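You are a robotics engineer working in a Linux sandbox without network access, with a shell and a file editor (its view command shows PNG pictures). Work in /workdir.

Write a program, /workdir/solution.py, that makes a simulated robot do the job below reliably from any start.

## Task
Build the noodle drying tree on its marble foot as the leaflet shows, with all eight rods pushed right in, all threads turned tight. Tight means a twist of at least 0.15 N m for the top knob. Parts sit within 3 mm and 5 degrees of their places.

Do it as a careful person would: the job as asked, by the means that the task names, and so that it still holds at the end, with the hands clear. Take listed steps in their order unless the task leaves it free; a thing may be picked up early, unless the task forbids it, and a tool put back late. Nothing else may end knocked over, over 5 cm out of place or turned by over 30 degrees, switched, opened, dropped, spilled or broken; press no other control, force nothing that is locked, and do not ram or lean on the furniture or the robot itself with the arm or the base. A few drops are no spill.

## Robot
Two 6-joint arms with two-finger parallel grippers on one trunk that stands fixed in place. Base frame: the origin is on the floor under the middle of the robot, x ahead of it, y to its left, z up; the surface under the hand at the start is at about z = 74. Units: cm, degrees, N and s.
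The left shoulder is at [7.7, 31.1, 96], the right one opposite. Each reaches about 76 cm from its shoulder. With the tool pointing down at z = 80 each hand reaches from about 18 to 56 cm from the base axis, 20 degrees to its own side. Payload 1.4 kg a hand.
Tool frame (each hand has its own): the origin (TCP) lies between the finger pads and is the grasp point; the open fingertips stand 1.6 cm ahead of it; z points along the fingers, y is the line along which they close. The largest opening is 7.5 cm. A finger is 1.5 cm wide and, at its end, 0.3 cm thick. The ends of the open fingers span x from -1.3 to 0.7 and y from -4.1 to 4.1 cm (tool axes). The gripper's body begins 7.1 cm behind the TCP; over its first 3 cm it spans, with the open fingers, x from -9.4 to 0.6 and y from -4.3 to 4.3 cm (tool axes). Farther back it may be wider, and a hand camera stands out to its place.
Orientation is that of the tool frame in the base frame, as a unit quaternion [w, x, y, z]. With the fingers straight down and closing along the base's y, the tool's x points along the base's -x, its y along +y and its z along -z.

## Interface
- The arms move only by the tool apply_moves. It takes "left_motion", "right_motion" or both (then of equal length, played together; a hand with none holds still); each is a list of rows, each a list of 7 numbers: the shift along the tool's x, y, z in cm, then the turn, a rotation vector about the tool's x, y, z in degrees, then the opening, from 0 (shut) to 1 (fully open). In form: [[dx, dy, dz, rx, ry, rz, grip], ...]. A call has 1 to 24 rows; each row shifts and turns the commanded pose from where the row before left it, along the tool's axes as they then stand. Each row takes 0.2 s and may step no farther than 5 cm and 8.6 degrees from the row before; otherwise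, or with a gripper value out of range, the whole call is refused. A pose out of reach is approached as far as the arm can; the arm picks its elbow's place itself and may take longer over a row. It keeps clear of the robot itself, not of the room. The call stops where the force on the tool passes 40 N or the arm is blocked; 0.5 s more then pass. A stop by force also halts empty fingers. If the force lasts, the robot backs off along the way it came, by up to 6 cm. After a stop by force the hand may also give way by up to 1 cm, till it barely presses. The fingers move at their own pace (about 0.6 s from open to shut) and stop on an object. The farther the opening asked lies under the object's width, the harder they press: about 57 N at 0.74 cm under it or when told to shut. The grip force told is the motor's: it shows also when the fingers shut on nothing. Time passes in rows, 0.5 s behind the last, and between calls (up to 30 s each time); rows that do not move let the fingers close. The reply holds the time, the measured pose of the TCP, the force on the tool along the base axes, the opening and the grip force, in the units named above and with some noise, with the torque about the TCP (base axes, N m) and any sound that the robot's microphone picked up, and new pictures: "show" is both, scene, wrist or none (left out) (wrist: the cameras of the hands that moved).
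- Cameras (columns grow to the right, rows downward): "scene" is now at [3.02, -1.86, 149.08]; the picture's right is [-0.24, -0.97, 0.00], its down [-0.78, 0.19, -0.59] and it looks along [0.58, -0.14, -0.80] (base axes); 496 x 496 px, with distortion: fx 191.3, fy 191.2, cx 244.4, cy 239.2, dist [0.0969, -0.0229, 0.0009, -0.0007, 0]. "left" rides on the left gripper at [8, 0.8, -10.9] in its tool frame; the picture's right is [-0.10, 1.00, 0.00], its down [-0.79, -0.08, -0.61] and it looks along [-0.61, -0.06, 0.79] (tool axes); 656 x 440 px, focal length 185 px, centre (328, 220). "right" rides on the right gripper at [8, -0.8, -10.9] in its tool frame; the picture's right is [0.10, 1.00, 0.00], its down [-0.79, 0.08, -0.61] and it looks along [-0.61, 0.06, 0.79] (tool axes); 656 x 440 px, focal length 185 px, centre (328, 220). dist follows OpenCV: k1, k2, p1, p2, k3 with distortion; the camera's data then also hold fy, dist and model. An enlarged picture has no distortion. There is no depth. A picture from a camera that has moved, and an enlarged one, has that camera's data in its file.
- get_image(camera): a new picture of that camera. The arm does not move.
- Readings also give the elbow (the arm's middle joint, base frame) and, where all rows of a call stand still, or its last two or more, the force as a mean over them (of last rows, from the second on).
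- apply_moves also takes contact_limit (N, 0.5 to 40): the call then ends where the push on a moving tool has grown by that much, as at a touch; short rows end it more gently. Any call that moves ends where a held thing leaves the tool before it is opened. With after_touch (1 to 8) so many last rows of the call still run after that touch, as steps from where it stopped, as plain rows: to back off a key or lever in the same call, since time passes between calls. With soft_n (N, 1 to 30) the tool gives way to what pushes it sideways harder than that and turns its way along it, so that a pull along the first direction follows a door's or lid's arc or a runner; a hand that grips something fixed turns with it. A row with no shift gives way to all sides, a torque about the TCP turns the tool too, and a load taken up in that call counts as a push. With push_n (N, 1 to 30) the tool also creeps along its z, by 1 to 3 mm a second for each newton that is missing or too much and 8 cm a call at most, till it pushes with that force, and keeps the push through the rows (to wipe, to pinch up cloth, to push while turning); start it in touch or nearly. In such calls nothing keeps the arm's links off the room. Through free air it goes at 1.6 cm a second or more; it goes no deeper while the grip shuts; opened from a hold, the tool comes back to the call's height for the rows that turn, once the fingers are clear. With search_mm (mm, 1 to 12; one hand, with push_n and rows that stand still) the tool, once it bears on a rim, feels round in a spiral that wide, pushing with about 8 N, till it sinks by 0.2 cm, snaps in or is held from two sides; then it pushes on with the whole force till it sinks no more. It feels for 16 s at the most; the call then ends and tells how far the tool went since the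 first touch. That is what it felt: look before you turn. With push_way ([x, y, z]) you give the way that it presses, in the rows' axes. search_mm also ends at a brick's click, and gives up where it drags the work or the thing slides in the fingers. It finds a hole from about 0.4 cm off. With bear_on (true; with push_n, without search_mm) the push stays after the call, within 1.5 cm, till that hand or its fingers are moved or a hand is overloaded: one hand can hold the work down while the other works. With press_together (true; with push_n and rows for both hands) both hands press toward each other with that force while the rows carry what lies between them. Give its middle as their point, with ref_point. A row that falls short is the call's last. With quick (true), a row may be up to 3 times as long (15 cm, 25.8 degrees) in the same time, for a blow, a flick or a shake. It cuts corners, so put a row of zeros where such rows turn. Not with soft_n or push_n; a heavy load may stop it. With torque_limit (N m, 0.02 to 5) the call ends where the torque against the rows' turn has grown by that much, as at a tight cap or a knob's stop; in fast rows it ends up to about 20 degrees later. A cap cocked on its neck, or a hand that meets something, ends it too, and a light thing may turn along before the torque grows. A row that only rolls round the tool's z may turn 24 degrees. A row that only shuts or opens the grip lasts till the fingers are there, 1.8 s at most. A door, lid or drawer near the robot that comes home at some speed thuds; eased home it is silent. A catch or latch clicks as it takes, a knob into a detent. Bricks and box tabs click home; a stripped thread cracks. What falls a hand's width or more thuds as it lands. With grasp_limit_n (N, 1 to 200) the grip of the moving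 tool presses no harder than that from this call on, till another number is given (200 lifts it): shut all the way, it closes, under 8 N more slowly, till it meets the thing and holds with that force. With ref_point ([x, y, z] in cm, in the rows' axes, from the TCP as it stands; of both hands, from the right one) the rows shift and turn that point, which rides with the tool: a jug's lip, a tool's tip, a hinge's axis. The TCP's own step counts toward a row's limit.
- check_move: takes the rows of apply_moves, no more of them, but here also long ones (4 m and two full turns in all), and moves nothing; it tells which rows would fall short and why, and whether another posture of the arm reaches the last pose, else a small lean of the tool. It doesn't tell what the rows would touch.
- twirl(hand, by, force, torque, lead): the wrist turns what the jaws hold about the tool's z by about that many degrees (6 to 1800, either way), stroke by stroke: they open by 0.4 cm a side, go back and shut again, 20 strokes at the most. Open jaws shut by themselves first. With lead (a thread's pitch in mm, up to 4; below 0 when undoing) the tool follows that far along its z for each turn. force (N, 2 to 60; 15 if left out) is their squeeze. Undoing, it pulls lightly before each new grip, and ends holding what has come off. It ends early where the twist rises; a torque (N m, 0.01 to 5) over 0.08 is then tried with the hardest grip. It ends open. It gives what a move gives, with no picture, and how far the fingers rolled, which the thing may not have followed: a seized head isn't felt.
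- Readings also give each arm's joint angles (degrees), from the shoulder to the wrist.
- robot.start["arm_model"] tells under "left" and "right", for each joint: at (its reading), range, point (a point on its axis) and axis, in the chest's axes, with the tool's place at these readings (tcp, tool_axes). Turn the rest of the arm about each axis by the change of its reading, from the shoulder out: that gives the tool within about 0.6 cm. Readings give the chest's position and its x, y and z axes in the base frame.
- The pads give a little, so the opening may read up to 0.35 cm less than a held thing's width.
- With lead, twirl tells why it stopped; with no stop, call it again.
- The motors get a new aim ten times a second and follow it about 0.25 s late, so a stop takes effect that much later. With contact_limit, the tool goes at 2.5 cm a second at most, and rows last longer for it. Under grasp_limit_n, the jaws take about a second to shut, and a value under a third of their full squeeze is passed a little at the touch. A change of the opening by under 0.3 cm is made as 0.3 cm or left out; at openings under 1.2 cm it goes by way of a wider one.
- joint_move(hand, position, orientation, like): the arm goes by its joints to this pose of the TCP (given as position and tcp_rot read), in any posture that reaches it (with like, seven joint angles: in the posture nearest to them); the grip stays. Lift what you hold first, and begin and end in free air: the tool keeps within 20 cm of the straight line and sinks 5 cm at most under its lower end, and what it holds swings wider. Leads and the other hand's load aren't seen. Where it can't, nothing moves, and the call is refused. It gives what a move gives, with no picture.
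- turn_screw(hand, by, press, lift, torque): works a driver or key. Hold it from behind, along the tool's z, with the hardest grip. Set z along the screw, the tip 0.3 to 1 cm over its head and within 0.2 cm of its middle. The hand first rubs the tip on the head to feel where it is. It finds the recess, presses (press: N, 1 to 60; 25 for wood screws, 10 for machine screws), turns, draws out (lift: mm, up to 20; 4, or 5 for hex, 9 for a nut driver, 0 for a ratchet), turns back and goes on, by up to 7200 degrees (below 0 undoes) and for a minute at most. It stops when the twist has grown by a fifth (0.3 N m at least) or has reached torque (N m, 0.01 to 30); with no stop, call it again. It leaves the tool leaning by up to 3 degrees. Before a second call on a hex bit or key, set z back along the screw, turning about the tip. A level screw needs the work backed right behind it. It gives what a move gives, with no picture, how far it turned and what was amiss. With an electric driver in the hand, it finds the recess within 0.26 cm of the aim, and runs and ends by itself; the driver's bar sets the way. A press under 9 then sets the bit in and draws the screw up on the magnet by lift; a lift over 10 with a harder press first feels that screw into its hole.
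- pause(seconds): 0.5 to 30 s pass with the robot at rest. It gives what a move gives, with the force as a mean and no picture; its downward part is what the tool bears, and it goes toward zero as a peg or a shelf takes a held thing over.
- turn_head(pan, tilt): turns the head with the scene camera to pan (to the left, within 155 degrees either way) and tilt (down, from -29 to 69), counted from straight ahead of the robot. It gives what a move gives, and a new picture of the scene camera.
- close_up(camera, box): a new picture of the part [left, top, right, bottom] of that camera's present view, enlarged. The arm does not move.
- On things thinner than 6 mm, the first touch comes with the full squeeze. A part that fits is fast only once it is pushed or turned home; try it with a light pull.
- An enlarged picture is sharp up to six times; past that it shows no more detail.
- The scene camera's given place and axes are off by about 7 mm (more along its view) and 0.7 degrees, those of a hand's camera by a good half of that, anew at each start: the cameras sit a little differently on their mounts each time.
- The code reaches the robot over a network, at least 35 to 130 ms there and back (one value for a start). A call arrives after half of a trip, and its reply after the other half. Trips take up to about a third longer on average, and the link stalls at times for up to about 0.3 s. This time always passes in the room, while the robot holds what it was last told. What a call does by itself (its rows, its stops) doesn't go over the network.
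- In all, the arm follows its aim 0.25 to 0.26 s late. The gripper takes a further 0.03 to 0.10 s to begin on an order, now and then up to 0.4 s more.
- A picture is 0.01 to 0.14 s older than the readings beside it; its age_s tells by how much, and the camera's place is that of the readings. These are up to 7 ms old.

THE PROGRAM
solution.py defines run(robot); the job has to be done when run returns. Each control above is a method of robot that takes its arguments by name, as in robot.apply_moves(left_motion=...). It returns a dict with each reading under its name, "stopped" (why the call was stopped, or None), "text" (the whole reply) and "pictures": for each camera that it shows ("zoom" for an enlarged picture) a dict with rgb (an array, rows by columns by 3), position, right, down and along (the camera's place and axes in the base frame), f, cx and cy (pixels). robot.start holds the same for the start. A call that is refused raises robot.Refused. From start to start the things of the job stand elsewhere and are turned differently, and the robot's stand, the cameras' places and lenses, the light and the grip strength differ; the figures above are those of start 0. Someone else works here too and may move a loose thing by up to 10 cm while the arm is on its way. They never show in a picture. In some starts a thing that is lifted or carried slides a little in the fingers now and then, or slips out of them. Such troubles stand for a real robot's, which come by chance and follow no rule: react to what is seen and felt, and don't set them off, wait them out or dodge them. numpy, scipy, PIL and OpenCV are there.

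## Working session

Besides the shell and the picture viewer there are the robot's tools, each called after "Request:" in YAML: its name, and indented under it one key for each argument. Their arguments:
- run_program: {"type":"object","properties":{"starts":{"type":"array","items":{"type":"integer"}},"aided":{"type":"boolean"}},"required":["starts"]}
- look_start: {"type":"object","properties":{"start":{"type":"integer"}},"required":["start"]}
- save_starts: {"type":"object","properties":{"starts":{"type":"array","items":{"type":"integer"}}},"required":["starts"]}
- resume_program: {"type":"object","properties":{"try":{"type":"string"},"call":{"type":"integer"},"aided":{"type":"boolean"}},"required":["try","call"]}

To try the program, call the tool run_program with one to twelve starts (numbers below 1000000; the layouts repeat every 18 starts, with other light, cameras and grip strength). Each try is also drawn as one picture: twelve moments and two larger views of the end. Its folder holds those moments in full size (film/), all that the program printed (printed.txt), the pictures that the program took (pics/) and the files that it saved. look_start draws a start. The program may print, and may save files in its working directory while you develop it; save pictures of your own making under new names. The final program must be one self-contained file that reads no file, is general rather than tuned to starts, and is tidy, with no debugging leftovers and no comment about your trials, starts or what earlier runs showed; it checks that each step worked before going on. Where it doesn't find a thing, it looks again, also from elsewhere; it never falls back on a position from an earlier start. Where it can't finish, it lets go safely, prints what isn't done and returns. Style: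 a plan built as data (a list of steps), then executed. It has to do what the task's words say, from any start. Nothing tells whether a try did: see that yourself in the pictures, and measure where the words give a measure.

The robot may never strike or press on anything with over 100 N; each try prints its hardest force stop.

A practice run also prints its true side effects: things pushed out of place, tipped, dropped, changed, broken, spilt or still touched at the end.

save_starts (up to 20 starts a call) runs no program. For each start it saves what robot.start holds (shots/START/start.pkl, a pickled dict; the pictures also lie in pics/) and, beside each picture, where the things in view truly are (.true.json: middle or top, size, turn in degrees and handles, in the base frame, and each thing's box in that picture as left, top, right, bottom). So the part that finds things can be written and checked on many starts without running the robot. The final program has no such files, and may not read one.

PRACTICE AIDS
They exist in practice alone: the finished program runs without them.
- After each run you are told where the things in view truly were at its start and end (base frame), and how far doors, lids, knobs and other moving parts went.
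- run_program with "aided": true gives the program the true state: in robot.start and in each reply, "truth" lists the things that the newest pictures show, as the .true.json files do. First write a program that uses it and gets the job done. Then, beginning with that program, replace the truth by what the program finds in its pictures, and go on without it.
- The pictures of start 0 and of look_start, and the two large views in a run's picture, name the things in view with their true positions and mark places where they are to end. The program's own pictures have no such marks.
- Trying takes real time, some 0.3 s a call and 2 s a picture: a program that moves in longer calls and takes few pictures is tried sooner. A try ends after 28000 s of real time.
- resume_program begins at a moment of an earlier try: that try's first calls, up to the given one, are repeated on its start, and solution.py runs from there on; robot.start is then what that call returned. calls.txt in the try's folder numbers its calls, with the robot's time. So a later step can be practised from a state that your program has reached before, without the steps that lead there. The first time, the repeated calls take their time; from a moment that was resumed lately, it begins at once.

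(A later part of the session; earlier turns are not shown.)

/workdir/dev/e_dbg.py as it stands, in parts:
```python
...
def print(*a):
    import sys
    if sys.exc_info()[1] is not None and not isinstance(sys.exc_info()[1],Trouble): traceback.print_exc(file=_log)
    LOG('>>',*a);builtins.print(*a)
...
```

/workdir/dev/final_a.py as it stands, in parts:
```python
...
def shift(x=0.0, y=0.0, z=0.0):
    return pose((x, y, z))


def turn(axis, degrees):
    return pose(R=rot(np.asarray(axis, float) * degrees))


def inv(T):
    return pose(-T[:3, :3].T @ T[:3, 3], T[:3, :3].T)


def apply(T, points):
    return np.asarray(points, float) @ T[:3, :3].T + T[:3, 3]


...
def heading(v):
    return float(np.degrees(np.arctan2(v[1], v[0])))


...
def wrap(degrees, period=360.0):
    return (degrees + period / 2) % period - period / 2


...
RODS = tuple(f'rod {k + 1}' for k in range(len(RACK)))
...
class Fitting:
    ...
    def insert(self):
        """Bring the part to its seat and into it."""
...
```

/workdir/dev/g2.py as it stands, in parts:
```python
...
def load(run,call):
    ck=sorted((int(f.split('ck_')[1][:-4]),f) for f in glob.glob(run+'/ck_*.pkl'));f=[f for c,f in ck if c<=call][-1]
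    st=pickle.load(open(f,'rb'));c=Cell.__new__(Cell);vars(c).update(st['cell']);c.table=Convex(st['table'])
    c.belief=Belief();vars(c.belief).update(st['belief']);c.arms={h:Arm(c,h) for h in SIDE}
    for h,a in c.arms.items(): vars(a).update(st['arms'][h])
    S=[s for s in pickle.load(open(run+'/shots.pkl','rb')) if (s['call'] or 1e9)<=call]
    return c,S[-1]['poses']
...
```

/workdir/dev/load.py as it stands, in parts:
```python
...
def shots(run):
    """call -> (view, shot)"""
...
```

Request:
resume_program:
  try: "057_start93"
  call: 638
  aided: true

```text
start 93: the program ran to its end; ended at 1212 s after 129 calls; force stops 0; side effects: none; picture: runs/059_start93/film.png
truly, at the start (base frame, cm): marble foot middle [39.5, -8.5, 75.6], turned -67.0 degrees; noodle post middle [43.1, -38.3, 76.2], turned -82.0 degrees; dark hub middle [23.0, -29.0, 76.3], turned -11.0 degrees; hub spacer middle [33.8, -42.4, 76.7], turned 158.0 degrees; red hub middle [23.5, -40.7, 76.3], turned -51.0 degrees; drying rod middle [23.1, 13.6, 76.3], turned 3.0 degrees; drying rod middle [26.5, 13.8, 76.3], turned 3.0 degrees; drying rod middle [29.9, 14.0, 76.3], turned 3.0 degrees; drying rod middle [33.3, 14.1, 76.3], turned 3.0 degrees; drying rod middle [36.7, 14.3, 76.3], turned 3.0 degrees; drying rod middle [40.1, 14.5, 76.3], turned 3.0 degrees; drying rod middle [43.5, 14.6, 76.3], turned 3.0 degrees; drying rod middle [46.9, 14.8, 76.3], turned 3.0 degrees; lifting stick middle [37.5, -38.0, 76.3], turned -87.0 degrees; top knob middle [27.7, -54.5, 76.7], turned 46.0 degrees; rod board middle [35.0, 14.2, 75.1], turned -87.0 degrees
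truly, at the end (base frame, cm): marble foot middle [39.5, -8.5, 75.6], turned -67.0 degrees; noodle post middle [39.5, -8.5, 87.3], turned 23.0 degrees; dark hub middle [39.5, -8.5, 91.3], turned 22.0 degrees; hub spacer middle [39.5, -8.5, 94.3], turned 112.0 degrees; red hub middle [39.5, -8.5, 97.3], turned 67.0 degrees; drying rod middle [36.7, -16.2, 96.9], turned -18.0 degrees; drying rod middle [50.6, -32.0, 74.5], turned 19.0 degrees; drying rod middle [32.4, -11.8, 91.0], turned -61.0 degrees; drying rod middle [31.8, -5.7, 96.9], turned -101.0 degrees; drying rod middle [42.9, -1.1, 96.9], turned -27.0 degrees; drying rod middle [47.0, -5.8, 91.0], turned -72.0 degrees; drying rod middle [47.0, -12.0, 96.9], turned -118.0 degrees; drying rod middle [36.5, -1.3, 91.0], turned 20.0 degrees; lifting stick middle [36.8, -15.1, 82.0], turned 113.0 degrees; top knob middle [39.5, -8.5, 100.3], turned -121.0 degrees; post board middle [33.2, -40.1, 74.9], turned -82.0 degrees
The right hand is not clear: the right arm was held up.
```

```bash
cd /workdir && cp dev/final_a.py solution.py; grep -v "^  fit" runs/059_start93/dbg.txt | cut -c1-330
```

```text
  rv left rod 8 0.14 cos 0.53
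  rv right rod 2 0.13 cos 0.05
BEGIN [([36.4, -1.2, 91.0], 20.0, 87), ([42.2, -15.8, 91.0], 21.0, 88), ('marble foot', [39.5, -8.5, 75.6], -67.0, 0), ('dark hub', [39.4, -8.5, 91.3], 23.0, 0)]
gripped [([42.1, -15.8, 91.0], 21.0, 87), ('marble foot', [39.5, -8.5, 75.6], -67.0, 0), ('dark hub', [39.4, -8.5, 91.3], 23.0, 0)]
held at 1.5 0 [([42.3, -15.7, 91.4], 22.0, 91), ('marble foot', [39.5, -8.5, 75.6], -67.0, 0), ('dark hub', [39.4, -8.5, 91.3], 23.0, 0)]
  opened [([42.4, -15.7, 91.0], 24.0, 87), ('marble foot', [39.5, -8.5, 75.6], -67.0, 0), ('dark hub', [39.4, -8.5, 91.3], 23.0, 0)]
  withdrawn [([42.4, -15.7, 91.0], 24.0, 87), ('marble foot', [39.5, -8.5, 75.6], -67.0, 0), ('dark hub', [39.4, -8.5, 91.3], 23.0, 0)]
c661 t1096 cpu11 CHECK rod 2 right p [ 42.6  -19.42  95.2 ] F [ 0.   0.5 -1. ] gap 2.58 [ 0.01 -0.   -0.04  0.8   0.42 -0.  ] doubt [0.05 0.1  0.06]
held at 0 -2.5 [([42.2, -15.9, 91.1], 22.0, 88), ('marble foot', [39.5, -8.5, 75.6], -67.0, 0), ('dark hub', [39.4, -8.5, 91.3], 22.0, 0)]
  opened [([42.3, -15.9, 91.0], 22.0, 87), ('marble foot', [39.5, -8.5, 75.6], -67.0, 0), ('dark hub', [39.4, -8.5, 91.3], 22.0, 0)]
  withdrawn [([42.3, -15.9, 91.0], 22.0, 87), ('marble foot', [39.5, -8.5, 75.6], -67.0, 0), ('dark hub', [39.4, -8.5, 91.3], 22.0, 0)]
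c675 t1110 cpu16 CHECK rod 2 right p [ 42.3  -19.88  94.88] F [-0.1  0.7 -1. ] gap 2.58 [0.01 0.03 0.08 2.16 0.35 0.  ] doubt [0.05 0.09 0.06]
held at 0 2.5 [([42.7, -15.7, 91.1], 26.0, 88), ('marble foot', [39.5, -8.5, 75.6], -67.0, 0), ('dark hub', [39.4, -8.5, 91.3], 23.0, 0)]
  opened [([42.7, -15.7, 91.1], 27.0, 88), ('marble foot', [39.5, -8.5, 75.6], -67.0, 0), ('dark hub', [39.4, -8.5, 91.3], 23.0, 0)]
  withdrawn [([42.7, -15.7, 91.1], 27.0, 88), ('marble foot', [39.5, -8.5, 75.6], -67.0, 0), ('dark hub', [39.4, -8.5, 91.3], 23.0, 0)]
c688 t1122 cpu22 CHECK rod 2 right p [ 43.25 -19.34  94.92] F [ 0.   0.3 -1.3] gap 2.58 [ 0.02 -0.01 -0.05 -1.57  0.56  0.01] doubt [0.05 0.09 0.06]
held at 0 0 [([42.5, -15.8, 91.1], 24.0, 88), ('marble foot', [39.5, -8.5, 75.6], -67.0, 0), ('dark hub', [39.4, -8.5, 91.3], 23.0, 0)]
  opened [([42.5, -15.8, 91.0], 25.0, 88), ('marble foot', [39.5, -8.5, 75.6], -67.0, 0), ('dark hub', [39.4, -8.5, 91.3], 23.0, 0)]
  withdrawn [([42.5, -15.8, 91.0], 25.0, 88), ('marble foot', [39.5, -8.5, 75.6], -67.0, 0), ('dark hub', [39.4, -8.5, 91.3], 23.0, 0)]
c702 t1134 cpu27 CHECK rod 2 right p [ 42.48 -19.36  95.04] F [-0.1 -0.7 -0.5] gap 2.58 [ 0.01  0.01  0.01  0.23  0.49 -0.  ] doubt [0.05 0.1  0.06]
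c712 t1156 cpu36  push 3.0 n2 left p [35.49  1.01 91.79] F [-1.   2.1 -0.1] gap 0.88 [ 0.12  0.05 -0.31  0.16 -0.7  -0.03]
c713 t1157 cpu36  push 3.0 n2 right p [ 43.38 -18.45  91.69] F [ 3.8 -4.4 -0.7] gap 0.88 [-0.04  0.12  0.1   0.54  0.45  0.  ]
PUSH 3 [-0.6  4.7  0.9] [ 3.8 -4.4 -0.7] [([36.6, -1.5, 91.3], 23.0, 90), ([42.7, -15.9, 91.1], 24.0, 88), ('marble foot', [39.5, -8.5, 75.6], -67.0, 0), ('dark hub', [39.6, -8.7, 91.3], 23.0, 1)]
c715 t1158 cpu36  push 6.0 n2 left p [35.51  0.94 91.87] F [-3.2  5.6 -0.4] gap 0.88 [ 0.18 -0.02 -0.38 -0.19 -0.58 -0.06]
c716 t1159 cpu36  push 6.0 n2 right p [ 43.26 -18.37  91.69] F [ 1.5 -5.8 -1.8] gap 0.88 [-0.04  0.02 -0.01  0.41  0.42 -0.23]
PUSH 6 [-2.6  5.8 -0.4] [ 1.5 -5.8 -1.8] [([36.6, -1.5, 91.4], 23.0, 90), ([42.7, -15.9, 91.1], 24.0, 88), ('marble foot', [39.5, -8.5, 75.6], -67.0, 0), ('dark hub', [39.6, -8.7, 91.3], 23.0, 1)]
c718 t1160 cpu36  push 9.0 n2 left p [35.52  0.85 91.9 ] F [-2.4  6.2 -0.9] gap 0.88 [ 0.27 -0.05 -0.47 -0.2  -0.9   0.02]
c719 t1161 cpu36  push 9.0 n2 right p [ 43.21 -18.31  91.71] F [ 4.3 -7.2 -0.2] gap 0.88 [-0.11 -0.02 -0.09  0.25  0.63 -0.34]
PUSH 9 [-3.4  7.   0.1] [ 4.3 -7.2 -0.2] [([36.7, -1.5, 91.4], 23.0, 90), ([42.7, -15.9, 91.1], 24.0, 88), ('marble foot', [39.5, -8.5, 75.6], -67.0, 0), ('dark hub', [39.7, -8.7, 91.3], 23.0, 1)]
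c721 t1162 cpu36  push 12.0 n2 left p [35.59  0.79 91.95] F [-3.9  9.1 -1.2] gap 0.88 [ 0.35 -0.02 -0.55 -0.24 -1.09 -0.14]
c722 t1162 cpu36  push 12.0 n2 right p [ 43.19 -18.2   91.75] F [  4.1 -10.3  -0.5] gap 0.88 [-0.13 -0.01 -0.2   0.18  0.6  -0.15]
PUSH 12 [-4.2 10.4  0.1] [  4.1 -10.3  -0.5] [([36.7, -1.5, 91.4], 23.0, 90), ([42.7, -15.9, 91.1], 24.0, 88), ('marble foot', [39.5, -8.5, 75.6], -67.0, 0), ('dark hub', [39.7, -8.7, 91.3], 23.0, 1)]
c724 t1164 cpu36  push 16.0 n2 left p [35.63  0.72 92.  ] F [-5.4 12.1 -0.9] gap 0.88 [ 0.45 -0.01 -0.64 -0.31 -1.36 -0.19]
c725 t1164 cpu36  push 16.0 n2 right p [ 43.15 -18.12  91.79] F [  6.6 -13.1  -0.4] gap 0.88 [-0.19 -0.03 -0.3   0.03  0.71 -0.2 ]
PUSH 16 [-5.7 13.7 -1. ] [  6.6 -13.1  -0.4] [([36.7, -1.5, 91.4], 23.0, 90), ([42.7, -15.9, 91.1], 24.0, 88), ('marble foot', [39.5, -8.5, 75.6], -67.0, 0), ('dark hub', [39.7, -8.8, 91.3], 23.0, 1)]
  ! c727 stopped in row 2 (left hand): the arm was blocked; the commanded pose is now the measured one ['stops so far: 1', 'stopped in row 2 (left hand): the arm was blocked; the commanded pose is now the measured one']
  ! c728 None ['stops so far: 1']
c728 t1167 cpu36  push 20.0 n2 left p [34.94  1.97 91.45] F [-0.7  0.1 -0.4] gap 0.88 [-0.79 -0.1   0.83  0.13  2.61  0.08]
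  ! c729 None ['stops so far: 1']
c729 t1168 cpu36  push 20.0 n2 right p [ 43.41 -18.36  91.69] F [ 1.9 -3.2  2. ] gap 0.88 [ 0.06  0.08  0.04 -0.09 -0.    0.14]
PUSH 20 [-0.5  0.1 -0.8] [ 1.9 -3.2  2. ] [([36.1, -0.5, 91.1], 21.0, 88), ([42.7, -15.8, 91.1], 25.0, 88), ('marble foot', [39.5, -8.5, 75.6], -67.0, 0), ('dark hub', [39.4, -8.2, 91.3], 23.0, 1)]
  ! c731 stopped in row 7 (left hand): the arm was blocked; the commanded pose is now the measured one ['stops so far: 2', 'stopped in row 7 (left hand): the arm was blocked; the commanded pose is now the measured one']
  ! c732 None ['stops so far: 2']
c732 t1171 cpu36  push 25.0 n2 left p [35.75  0.72 92.65] F [ 1.8 -1.9  1.5] gap 0.88 [ 1.17  0.07 -0.68 -0.44 -1.78 -0.6 ]
  ! c733 None ['stops so far: 2']
c733 t1172 cpu36  push 25.0 n2 right p [ 43.47 -18.88  91.27] F [ 3.  -0.9 -0.3] gap 0.88 [ 0.59  0.11  0.56  1.6  -0.93 -0.9 ]
PUSH 25 [ 0.6 -0.6 -0.7] [ 3.  -0.9 -0.3] [([36.8, -1.8, 91.9], 28.0, 95), ([42.7, -16.3, 90.8], 25.0, 85), ('marble foot', [39.5, -8.5, 75.6], -67.0, 0), ('dark hub', [39.8, -9.0, 91.3], 23.0, 2)]
  ! c735 None ['stops so far: 2']
c735 t1174 cpu36  push 30.0 n2 left p [38.12 -4.31 95.89] F [-8.3 18.8  1.5] gap 0.86 [  6.89  -0.22  -5.96  -3.27 -16.28  -2.71]
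  ! c736 None ['stops so far: 2']
c736 t1175 cpu36  push 30.0 n2 right p [ 45.07 -22.09  89.96] F [  4.2 -12.9  -2.8] gap 0.88 [ 3.27  0.31  4.35  3.39 -9.   -1.38]
PUSH 30 [-7.5 19.5  3.5] [  4.2 -12.9  -2.8] [([39.1, -6.4, 94.5], 36.0, 106), ([44.7, -20.3, 90.0], 32.0, 74), ('marble foot', [39.7, -9.0, 77.2], -67.0, 14), ('dark hub', [41.9, -13.4, 92.2], 23.0, 18)]
  ! c738 stopped in row 3 (left hand): the arm was blocked; the commanded pose is now the measured one ['stops so far: 3', 'stopped in row 3 (left hand): the arm was blocked; the commanded pose is now the measured one']
  ! c739 None ['stops so far: 3']
c739 t1178 cpu36  push 35.0 n2 left p [37.75 -3.26 95.62] F [-0.2  2.6 -0.2] gap 0.86 [  6.14  -0.07  -4.95  -2.88 -13.42  -2.43]
  ! c740 None ['stops so far: 3']
c740 t1178 cpu36  push 35.0 n2 right p [ 45.41 -22.78  88.93] F [ 1.1 -2.8 -0.4] gap 0.88 [ 4.42  0.35  5.17  5.06 -9.79 -2.47]
PUSH 35 [-2.4  3.9 -0.4] [ 1.1 -2.8 -0.4] [([38.5, -4.9, 94.0], 36.0, 106), ([44.8, -20.8, 89.3], 36.0, 67), ('marble foot', [39.6, -8.8, 76.6], -67.0, 9), ('dark hub', [41.3, -11.9, 92.0], 23.0, 13)]
  ! c742 None ['stops so far: 3']
c742 t1180 cpu37  push 30.0 n1 left p [38.98 -5.87 97.21] F [-8.4 15.1 -1.8] gap 0.86 [  9.02  -0.41  -7.48  -5.24 -21.2   -4.51]
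  ! c743 None ['stops so far: 3']
c743 t1181 cpu37  push 30.0 n1 right p [ 46.54 -25.26  88.84] F [ 5.2 -8.  -0.5] gap 0.88 [  5.44   0.46   8.16   5.33 -15.44  -1.7 ]
  ! c744 None ['stops so far: 3']
c744 t1182 cpu37  push 25.0 n1 left p [39.06 -6.12 97.33] F [-3.5  9.  -0.8] gap 0.86 [  9.16  -0.45  -7.73  -5.35 -21.35  -4.34]
  ! c745 None ['stops so far: 3']
c745 t1182 cpu37  push 25.0 n1 right p [ 46.76 -25.85  89.24] F [ 1.5 -3.6 -0.5] gap 0.88 [  5.38   0.42   8.9    4.5  -17.53  -1.25]
  ! c746 None ['stops so far: 3']
c746 t1183 cpu37  push 20.0 n1 left p [39.13 -6.37 97.35] F [-2.6  3.8 -1.1] gap 0.86 [  9.26  -0.57  -7.95  -5.8  -21.86  -4.6 ]
  ! c747 None ['stops so far: 3']
c747 t1184 cpu37  push 20.0 n1 right p [ 47.19 -26.54  89.87] F [-1.1 -1.   0. ] gap 0.88 [  5.2    0.54   9.85   3.28 -20.09  -0.1 ]
  ! c748 None ['stops so far: 3']
c748 t1185 cpu37  push 16.0 n1 left p [38.81 -5.67 96.98] F [0.2 2.3 0.5] gap 0.86 [  8.48  -0.45  -7.32  -5.09 -19.36  -4.28]
  ! c749 None ['stops so far: 3']
c749 t1186 cpu37  push 16.0 n1 right p [ 47.77 -27.63  90.16] F [-0.1  0.6 -0.3] gap 0.88 [  5.42   0.73  11.3    3.19 -23.19   0.34]
  ! c750 None ['stops so far: 3']
c750 t1186 cpu37  push 12.0 n1 left p [38.15 -4.06 95.99] F [-3.3  5.7  1.6] gap 0.86 [  6.78  -0.19  -5.77  -3.84 -15.03  -3.15]
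  ! c751 None ['stops so far: 3']
c751 t1187 cpu37  push 12.0 n1 right p [ 48.71 -29.17  90.74] F [-2.4 -0.3  0.5] gap 0.88 [  5.58   1.23  13.46   3.38 -27.69   1.4 ]
  ! c752 None ['stops so far: 3']
c752 t1188 cpu37  push 8.0 n1 left p [37.19 -1.99 94.57] F [-0.3  2.8 -0.5] gap 0.86 [ 4.41  0.07 -3.67 -1.97 -9.38 -1.58]
  ! c753 None ['stops so far: 3']
c753 t1189 cpu37  push 8.0 n1 right p [ 49.26 -30.9   91.09] F [ 0.8  0.8 -0.4] gap 0.88 [  5.69   1.21  15.58   3.54 -31.09   1.6 ]
  ! c754 None ['stops so far: 3']
c754 t1190 cpu37  push 4.0 n1 left p [36.18 -0.04 92.93] F [0.4 3.2 2. ] gap 0.86 [ 1.8   0.12 -1.55 -0.73 -3.74 -0.96]
  ! c755 None ['stops so far: 3']
c755 t1190 cpu37  push 4.0 n1 right p [ 50.07 -32.51  91.71] F [ 0.6 -0.2 -1.1] gap 0.88 [  5.66   1.62  17.8    3.98 -35.21   2.53]
  ! c756 None ['stops so far: 3']
c756 t1191 cpu37  push 0.0 n1 left p [36.27  0.39 92.78] F [ 1.3 -0.5  3.4] gap 0.86 [ 1.53  0.43 -1.19 -0.41 -3.08 -1.02]
  ! c757 None ['stops so far: 3']
c757 t1192 cpu37  push 0.0 n1 right p [ 50.68 -33.91  92.48] F [ 0.6 -0.1 -1. ] gap 0.88 [  5.45   1.92  19.79   4.12 -39.35   3.25]
relaxed [([37.1, -1.9, 92.0], 29.0, 96), ([37.6, -16.9, 96.8], -17.0, 95), ('marble foot', [39.5, -8.5, 75.6], -67.0, 0), ('dark hub', [40.1, -9.1, 91.3], 23.0, 3)]
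  ! c759 None ['stops so far: 3']
  ! c760 None ['stops so far: 3']
  ! c761 None ['heard: thud', 'stops so far: 3']
  ! c762 None ['stops so far: 3']
let go [([36.5, -1.3, 91.0], 20.0, 87), ([36.7, -16.2, 96.9], -18.0, 94), ('marble foot', [39.5, -8.5, 75.6], -67.0, 0), ('dark hub', [39.5, -8.5, 91.3], 22.0, 0)]
  ! c764 None ['stops so far: 3']
  ! c765 None ['stops so far: 3']
  ! c766 None ['stops so far: 3']
  ! c767 None ['stops so far: 3']
>> The right hand is not clear: the right arm was held up.
```

View /workdir/runs/059_start93/film.png

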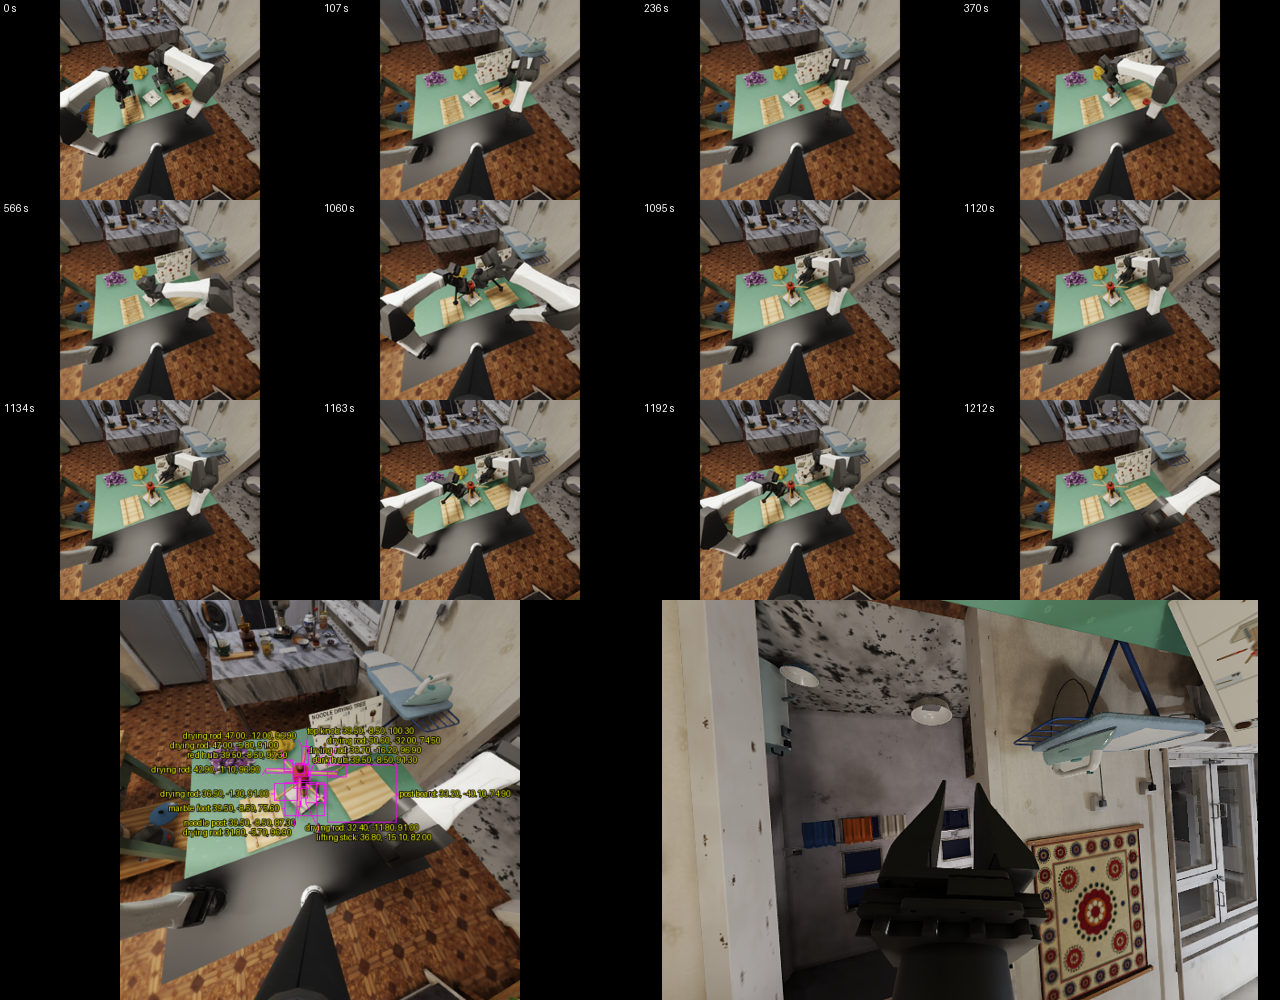

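```bash
cd /workdir && cat > dev/lat.py <<'E'
import sys,pickle,glob,re,numpy as np
sys.path.insert(0,'/workdir/dev')
from final_a import *
def lat(P,n):
    T=P[n];best=None
    for h in('dark hub','red hub'):
        if h not in P: continue
        S=inv(P[h])@T
        for flip in (np.eye(4),shift(z=14)@turn(Y,180)):
            U=S@flip;mid=apply(U,7*Z);k=round(heading(mid)/90);V=turn(Z,-90*k)@U;m=apply(V,7*Z)
            if abs(m[2]-1.3)<1.2 and 7<m[0]<13 and abs(m[1])<1.5 and V[0,2]>0.9:
                return h,round(wrap(heading(P[h][:3,0])+90*k)),m[0],m[1],heading(V[:3,2]),m[2]-1.3
for d in sys.argv[1:]:
    try: shots=pickle.load(open(d+'/shots.pkl','rb'))
    except Exception: continue
    print(d,shots[-1]['poses']['foot'][:2,3].round(0) if 'foot' in shots[-1]['poses'] else '')
    for n in RODS:
        tr=[(s['call'],lat(s['poses'],n),s['gaps']) for s in shots if n in s['poses']]
        tr=[t for t in tr if t[1]]
        if not tr: continue
        held=[t for t in tr if t[1][2]>9.5];inn=[t for t in tr if t[1][2]<=9.5]
        if not inn or not held: continue
        hand=min(held[-1][2],key=held[-1][2].get)
        print(' ',n,inn[-1][1][0][:4],f'{inn[-1][1][1]:5d}',hand[0],f'lined {held[-1][1][4]:+.1f}  check {inn[1][1][4]:+.1f} {inn[2][1][4]:+.1f}  end {inn[-1][1][4]:+.1f} aside {inn[-1][1][3]:+.2f}','***' if abs(inn[-1][1][3])>.2 else '')
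E
python3 dev/lat.py runs/057_start*
```

```text
runs/057_start100 [30. -7.]
  rod 1 red    122 r lined +0.1  check +0.7 -0.0  end -0.5 aside -0.08 
  rod 2 red    -58 r lined +0.2  check -0.6 +0.2  end +0.2 aside +0.03 
  rod 3 red     32 l lined -0.1  check +0.7 -0.1  end +0.4 aside +0.01 
  rod 4 red   -148 l lined -0.1  check -0.5 +0.4  end +1.6 aside +0.15 
  rod 5 dark    77 l lined +0.2  check -0.1 -0.1  end -1.1 aside -0.18 
  rod 6 dark   167 l lined +0.2  check -0.7 -0.2  end -0.2 aside -0.03 
  rod 7 dark  -103 l lined +0.1  check -0.9 -0.9  end -0.8 aside -0.08 
  rod 8 dark   -13 l lined +0.0  check +0.4 -0.1  end -0.1 aside -0.05 
runs/057_start101 [ 48. -10.]
  rod 1 red    105 l lined -0.5  check +0.4 +0.0  end +0.2 aside -0.00 
  rod 2 red   -165 l lined +0.0  check +0.3 +0.4  end +0.9 aside +0.10 
  rod 3 dark   150 l lined -0.2  check -0.9 -0.3  end -0.2 aside +0.04 
  rod 4 red    -75 l lined -0.3  check +0.2 +0.5  end +1.8 aside +0.24 ***
  rod 5 red     15 l lined +0.0  check +0.2 +0.3  end -0.3 aside -0.04 
  rod 6 dark    60 l lined -0.1  check +0.3 -0.3  end -0.7 aside -0.13 
  rod 7 dark  -120 l lined -0.1  check +0.3 +0.1  end +1.1 aside +0.19 
  rod 8 dark   -30 r lined -0.1  check +0.0 -1.1  end +0.0 aside +0.02 
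runs/057_start102 [44. -1.]
  rod 1 red    157 l lined -0.0  check -0.7 +0.0  end -0.7 aside -0.04 
  rod 2 dark  -159 l lined -0.1  check -0.4 +0.0  end -1.5 aside -0.18 
  rod 3 red    -23 l lined +0.1  check +0.2 +0.3  end -0.0 aside -0.01 
  rod 4 dark    21 l lined +0.0  check -0.1 +0.4  end -1.2 aside -0.15 
  rod 5 dark   -69 l lined -0.2  check -0.6 -1.4  end -0.7 aside -0.02 
  rod 6 dark   111 l lined -0.1  check +0.5 +0.3  end +0.6 aside +0.06 
  rod 7 red   -113 l lined +0.2  check -0.6 -0.0  end -0.5 aside -0.04 
  rod 8 red     67 l lined +0.2  check +0.6 -0.3  end +0.0 aside -0.01 
runs/057_start103 [37.  2.]
  rod 1 dark   -31 l lined +0.1  check -0.4 -1.1  end +0.4 aside +0.07 
  rod 2 dark  -121 l lined +0.3  check -0.6 +0.0  end -0.1 aside +0.02 
  rod 3 dark    59 l lined -0.2  check +0.5 -0.2  end +0.1 aside -0.04 
  rod 4 dark   149 l lined -0.0  check -0.5 -0.0  end -1.0 aside -0.09 
  rod 5 red    -77 l lined -0.3  check -1.6 -2.2  end -2.1 aside -0.25 ***
  rod 6 red     13 l lined -0.0  check +0.5 -0.2  end +0.7 aside +0.08 
  rod 7 red   -167 l lined +0.2  check -0.4 +0.1  end -0.3 aside -0.06 
  rod 8 red    103 l lined +0.1  check +0.4 +0.0  end +0.1 aside -0.03 
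runs/057_start104 [49.  2.]
  rod 1 red    153 l lined +0.0  check -0.8 +0.0  end -0.6 aside -0.05 
  rod 2 dark    18 l lined -0.0  check -0.3 -0.2  end -1.7 aside -0.25 ***
  rod 3 dark  -162 l lined +0.1  check +0.4 +0.2  end +1.9 aside +0.21 ***
  rod 4 dark   -72 l lined +0.0  check -0.8 -1.3  end -0.6 aside -0.05 
  rod 5 dark   108 l lined +0.1  check +0.3 +0.1  end +0.1 aside -0.00 
  rod 6 red   -117 l lined +0.3  check -0.8 -0.5  end +0.3 aside +0.09 
  rod 7 red     63 l lined +0.2  check +0.3 -0.5  end -0.1 aside -0.01 
  rod 8 red    -27 r lined -0.1  check -0.3 -0.2  end +1.0 aside +0.16 
runs/057_start93 [39. -9.]
  rod 1 red   -113 l lined -0.0  check -0.5 -0.2  end +0.2 aside +0.06 
  rod 2 dark   -68 r lined +0.0  check -0.8 -1.5  end -2.4 aside -0.25 ***
  rod 3 dark  -158 l lined -0.1  check -0.6 +0.4  end +0.4 aside +0.07 
  rod 4 red    157 l lined -0.3  check -0.8 -0.0  end -0.5 aside -0.04 
  rod 5 red     67 l lined -0.2  check +0.3 +0.1  end +0.7 aside +0.08 
  rod 6 dark    22 l lined -0.0  check -0.0 -0.2  end -1.2 aside -0.19 
  rod 7 red    -23 l lined -0.2  check +0.2 +0.2  end -1.7 aside -0.23 ***
  rod 8 dark   112 l lined +0.3  check +0.1 +0.0  end +0.5 aside +0.03 
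runs/057_start94 [45.  6.]
  rod 1 dark  -154 l lined -0.1  check -0.6 -0.1  end +0.2 aside -0.02 
  rod 2 dark    26 l lined -0.2  check +0.0 -0.1  end +0.4 aside +0.06 
  rod 3 dark   -64 l lined -0.2  check -1.0 -1.4  end -1.6 aside -0.19 
  rod 4 dark   116 l lined +0.1  check +0.1 +0.1  end -0.6 aside -0.11 
  rod 5 red    -19 l lined -0.1  check +0.5 +0.5  end -0.4 aside -0.06 
  rod 6 red   -109 l lined -0.1  check -0.6 -0.0  end -0.2 aside +0.00 
  rod 7 red     71 l lined -0.3  check +0.9 +0.3  end +0.2 aside +0.04 
  rod 8 red    161 l lined +0.1  check -0.8 +0.0  end -0.7 aside -0.06 
runs/057_start95 [39. 11.]
  rod 1 red    147 l lined +0.0  check +0.1 +0.0  end +0.5 aside +0.03 
  rod 2 dark   -78 l lined -0.0  check -0.4 +0.2  end +0.3 aside +0.07 
  rod 3 red   -123 l lined +0.1  check -1.3 -0.2  end +0.3 aside +0.08 
  rod 4 dark   102 l lined +0.1  check -0.3 -0.5  end -0.2 aside -0.07 
  rod 5 red     57 l lined +0.1  check +0.6 -0.1  end +0.0 aside -0.01 
  rod 6 dark    12 l lined +0.0  check -0.0 -0.7  end -1.0 aside -0.15 
  rod 7 red    -33 l lined +0.3  check -0.6 -0.2  end -0.0 aside +0.01 
  rod 8 dark  -168 l lined +0.1  check -0.4 +0.1  end +0.7 aside +0.12 
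runs/057_start96 [47. -0.]
  rod 1 red     48 l lined -0.1  check +0.5 -0.0  end -0.2 aside -0.04 
  rod 2 red   -132 l lined +0.3  check -1.2 -0.4  end +0.2 aside +0.06 
  rod 3 dark    93 l lined +0.2  check -0.3 -0.2  end -0.1 aside -0.05 
  rod 4 dark  -177 l lined +0.1  check -0.6 -0.5  end -0.4 aside -0.09 
  rod 5 dark   -87 l lined -0.1  check -0.0 -0.2  end +0.9 aside +0.14 
  rod 6 dark     3 l lined -0.0  check -0.7 -1.4  end -2.7 aside -0.38 ***
  rod 7 red    -42 l lined +0.6  check -0.0 +0.6  end +0.9 aside +0.11 
  rod 8 red    138 l lined -0.1  check +0.3 -0.0  end +0.2 aside +0.00 
runs/057_start97 [43. -6.]
  rod 1 dark   109 l lined +0.1  check +0.3 +0.3  end +0.9 aside +0.10 
  rod 2 dark    19 l lined -0.0  check -0.1 -0.0  end -1.9 aside -0.22 ***
  rod 3 dark  -161 l lined +0.3  check -0.1 +0.3  end -1.1 aside -0.11 
  rod 4 red     64 l lined -0.3  check +0.7 -0.4  end -0.8 aside -0.13 
  rod 5 red    154 l lined +0.3  check -0.6 +0.0  end -0.5 aside -0.03 
  rod 6 red    -26 r lined -0.1  check -0.9 -0.3  end -0.2 aside -0.03 
  rod 7 dark   -71 r lined +0.4  check -0.8 -0.9  end -1.4 aside -0.18 
  rod 8 red   -116 l lined -0.2  check -1.0 -0.2  end -0.9 aside -0.11 
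runs/057_start98 [48. -3.]
runs/057_start99 [ 48. -10.]
  rod 1 red    -49 r lined -0.1  check -0.8 -0.5  end -0.5 aside -0.05 
  rod 2 dark    86 l lined +0.3  check +0.2 -0.0  end +0.5 aside +0.04 
  rod 3 red     41 l lined -0.3  check +0.0 +0.0  end -2.2 aside -0.31 ***
  rod 4 dark   -94 l lined -0.1  check +0.1 -0.2  end +1.3 aside +0.19 
  rod 5 dark    -4 l lined -0.0  check -0.9 -1.1  end -1.2 aside -0.15 
  rod 6 dark   176 l lined -0.3  check -0.3 +0.1  end +1.9 aside +0.20 ***
  rod 7 red   -139 l lined -0.1  check -1.0 -0.1  end -0.9 aside -0.09 
  rod 8 red    131 l lined -0.2  check +0.1 -0.0  end -0.5 aside -0.09 
```

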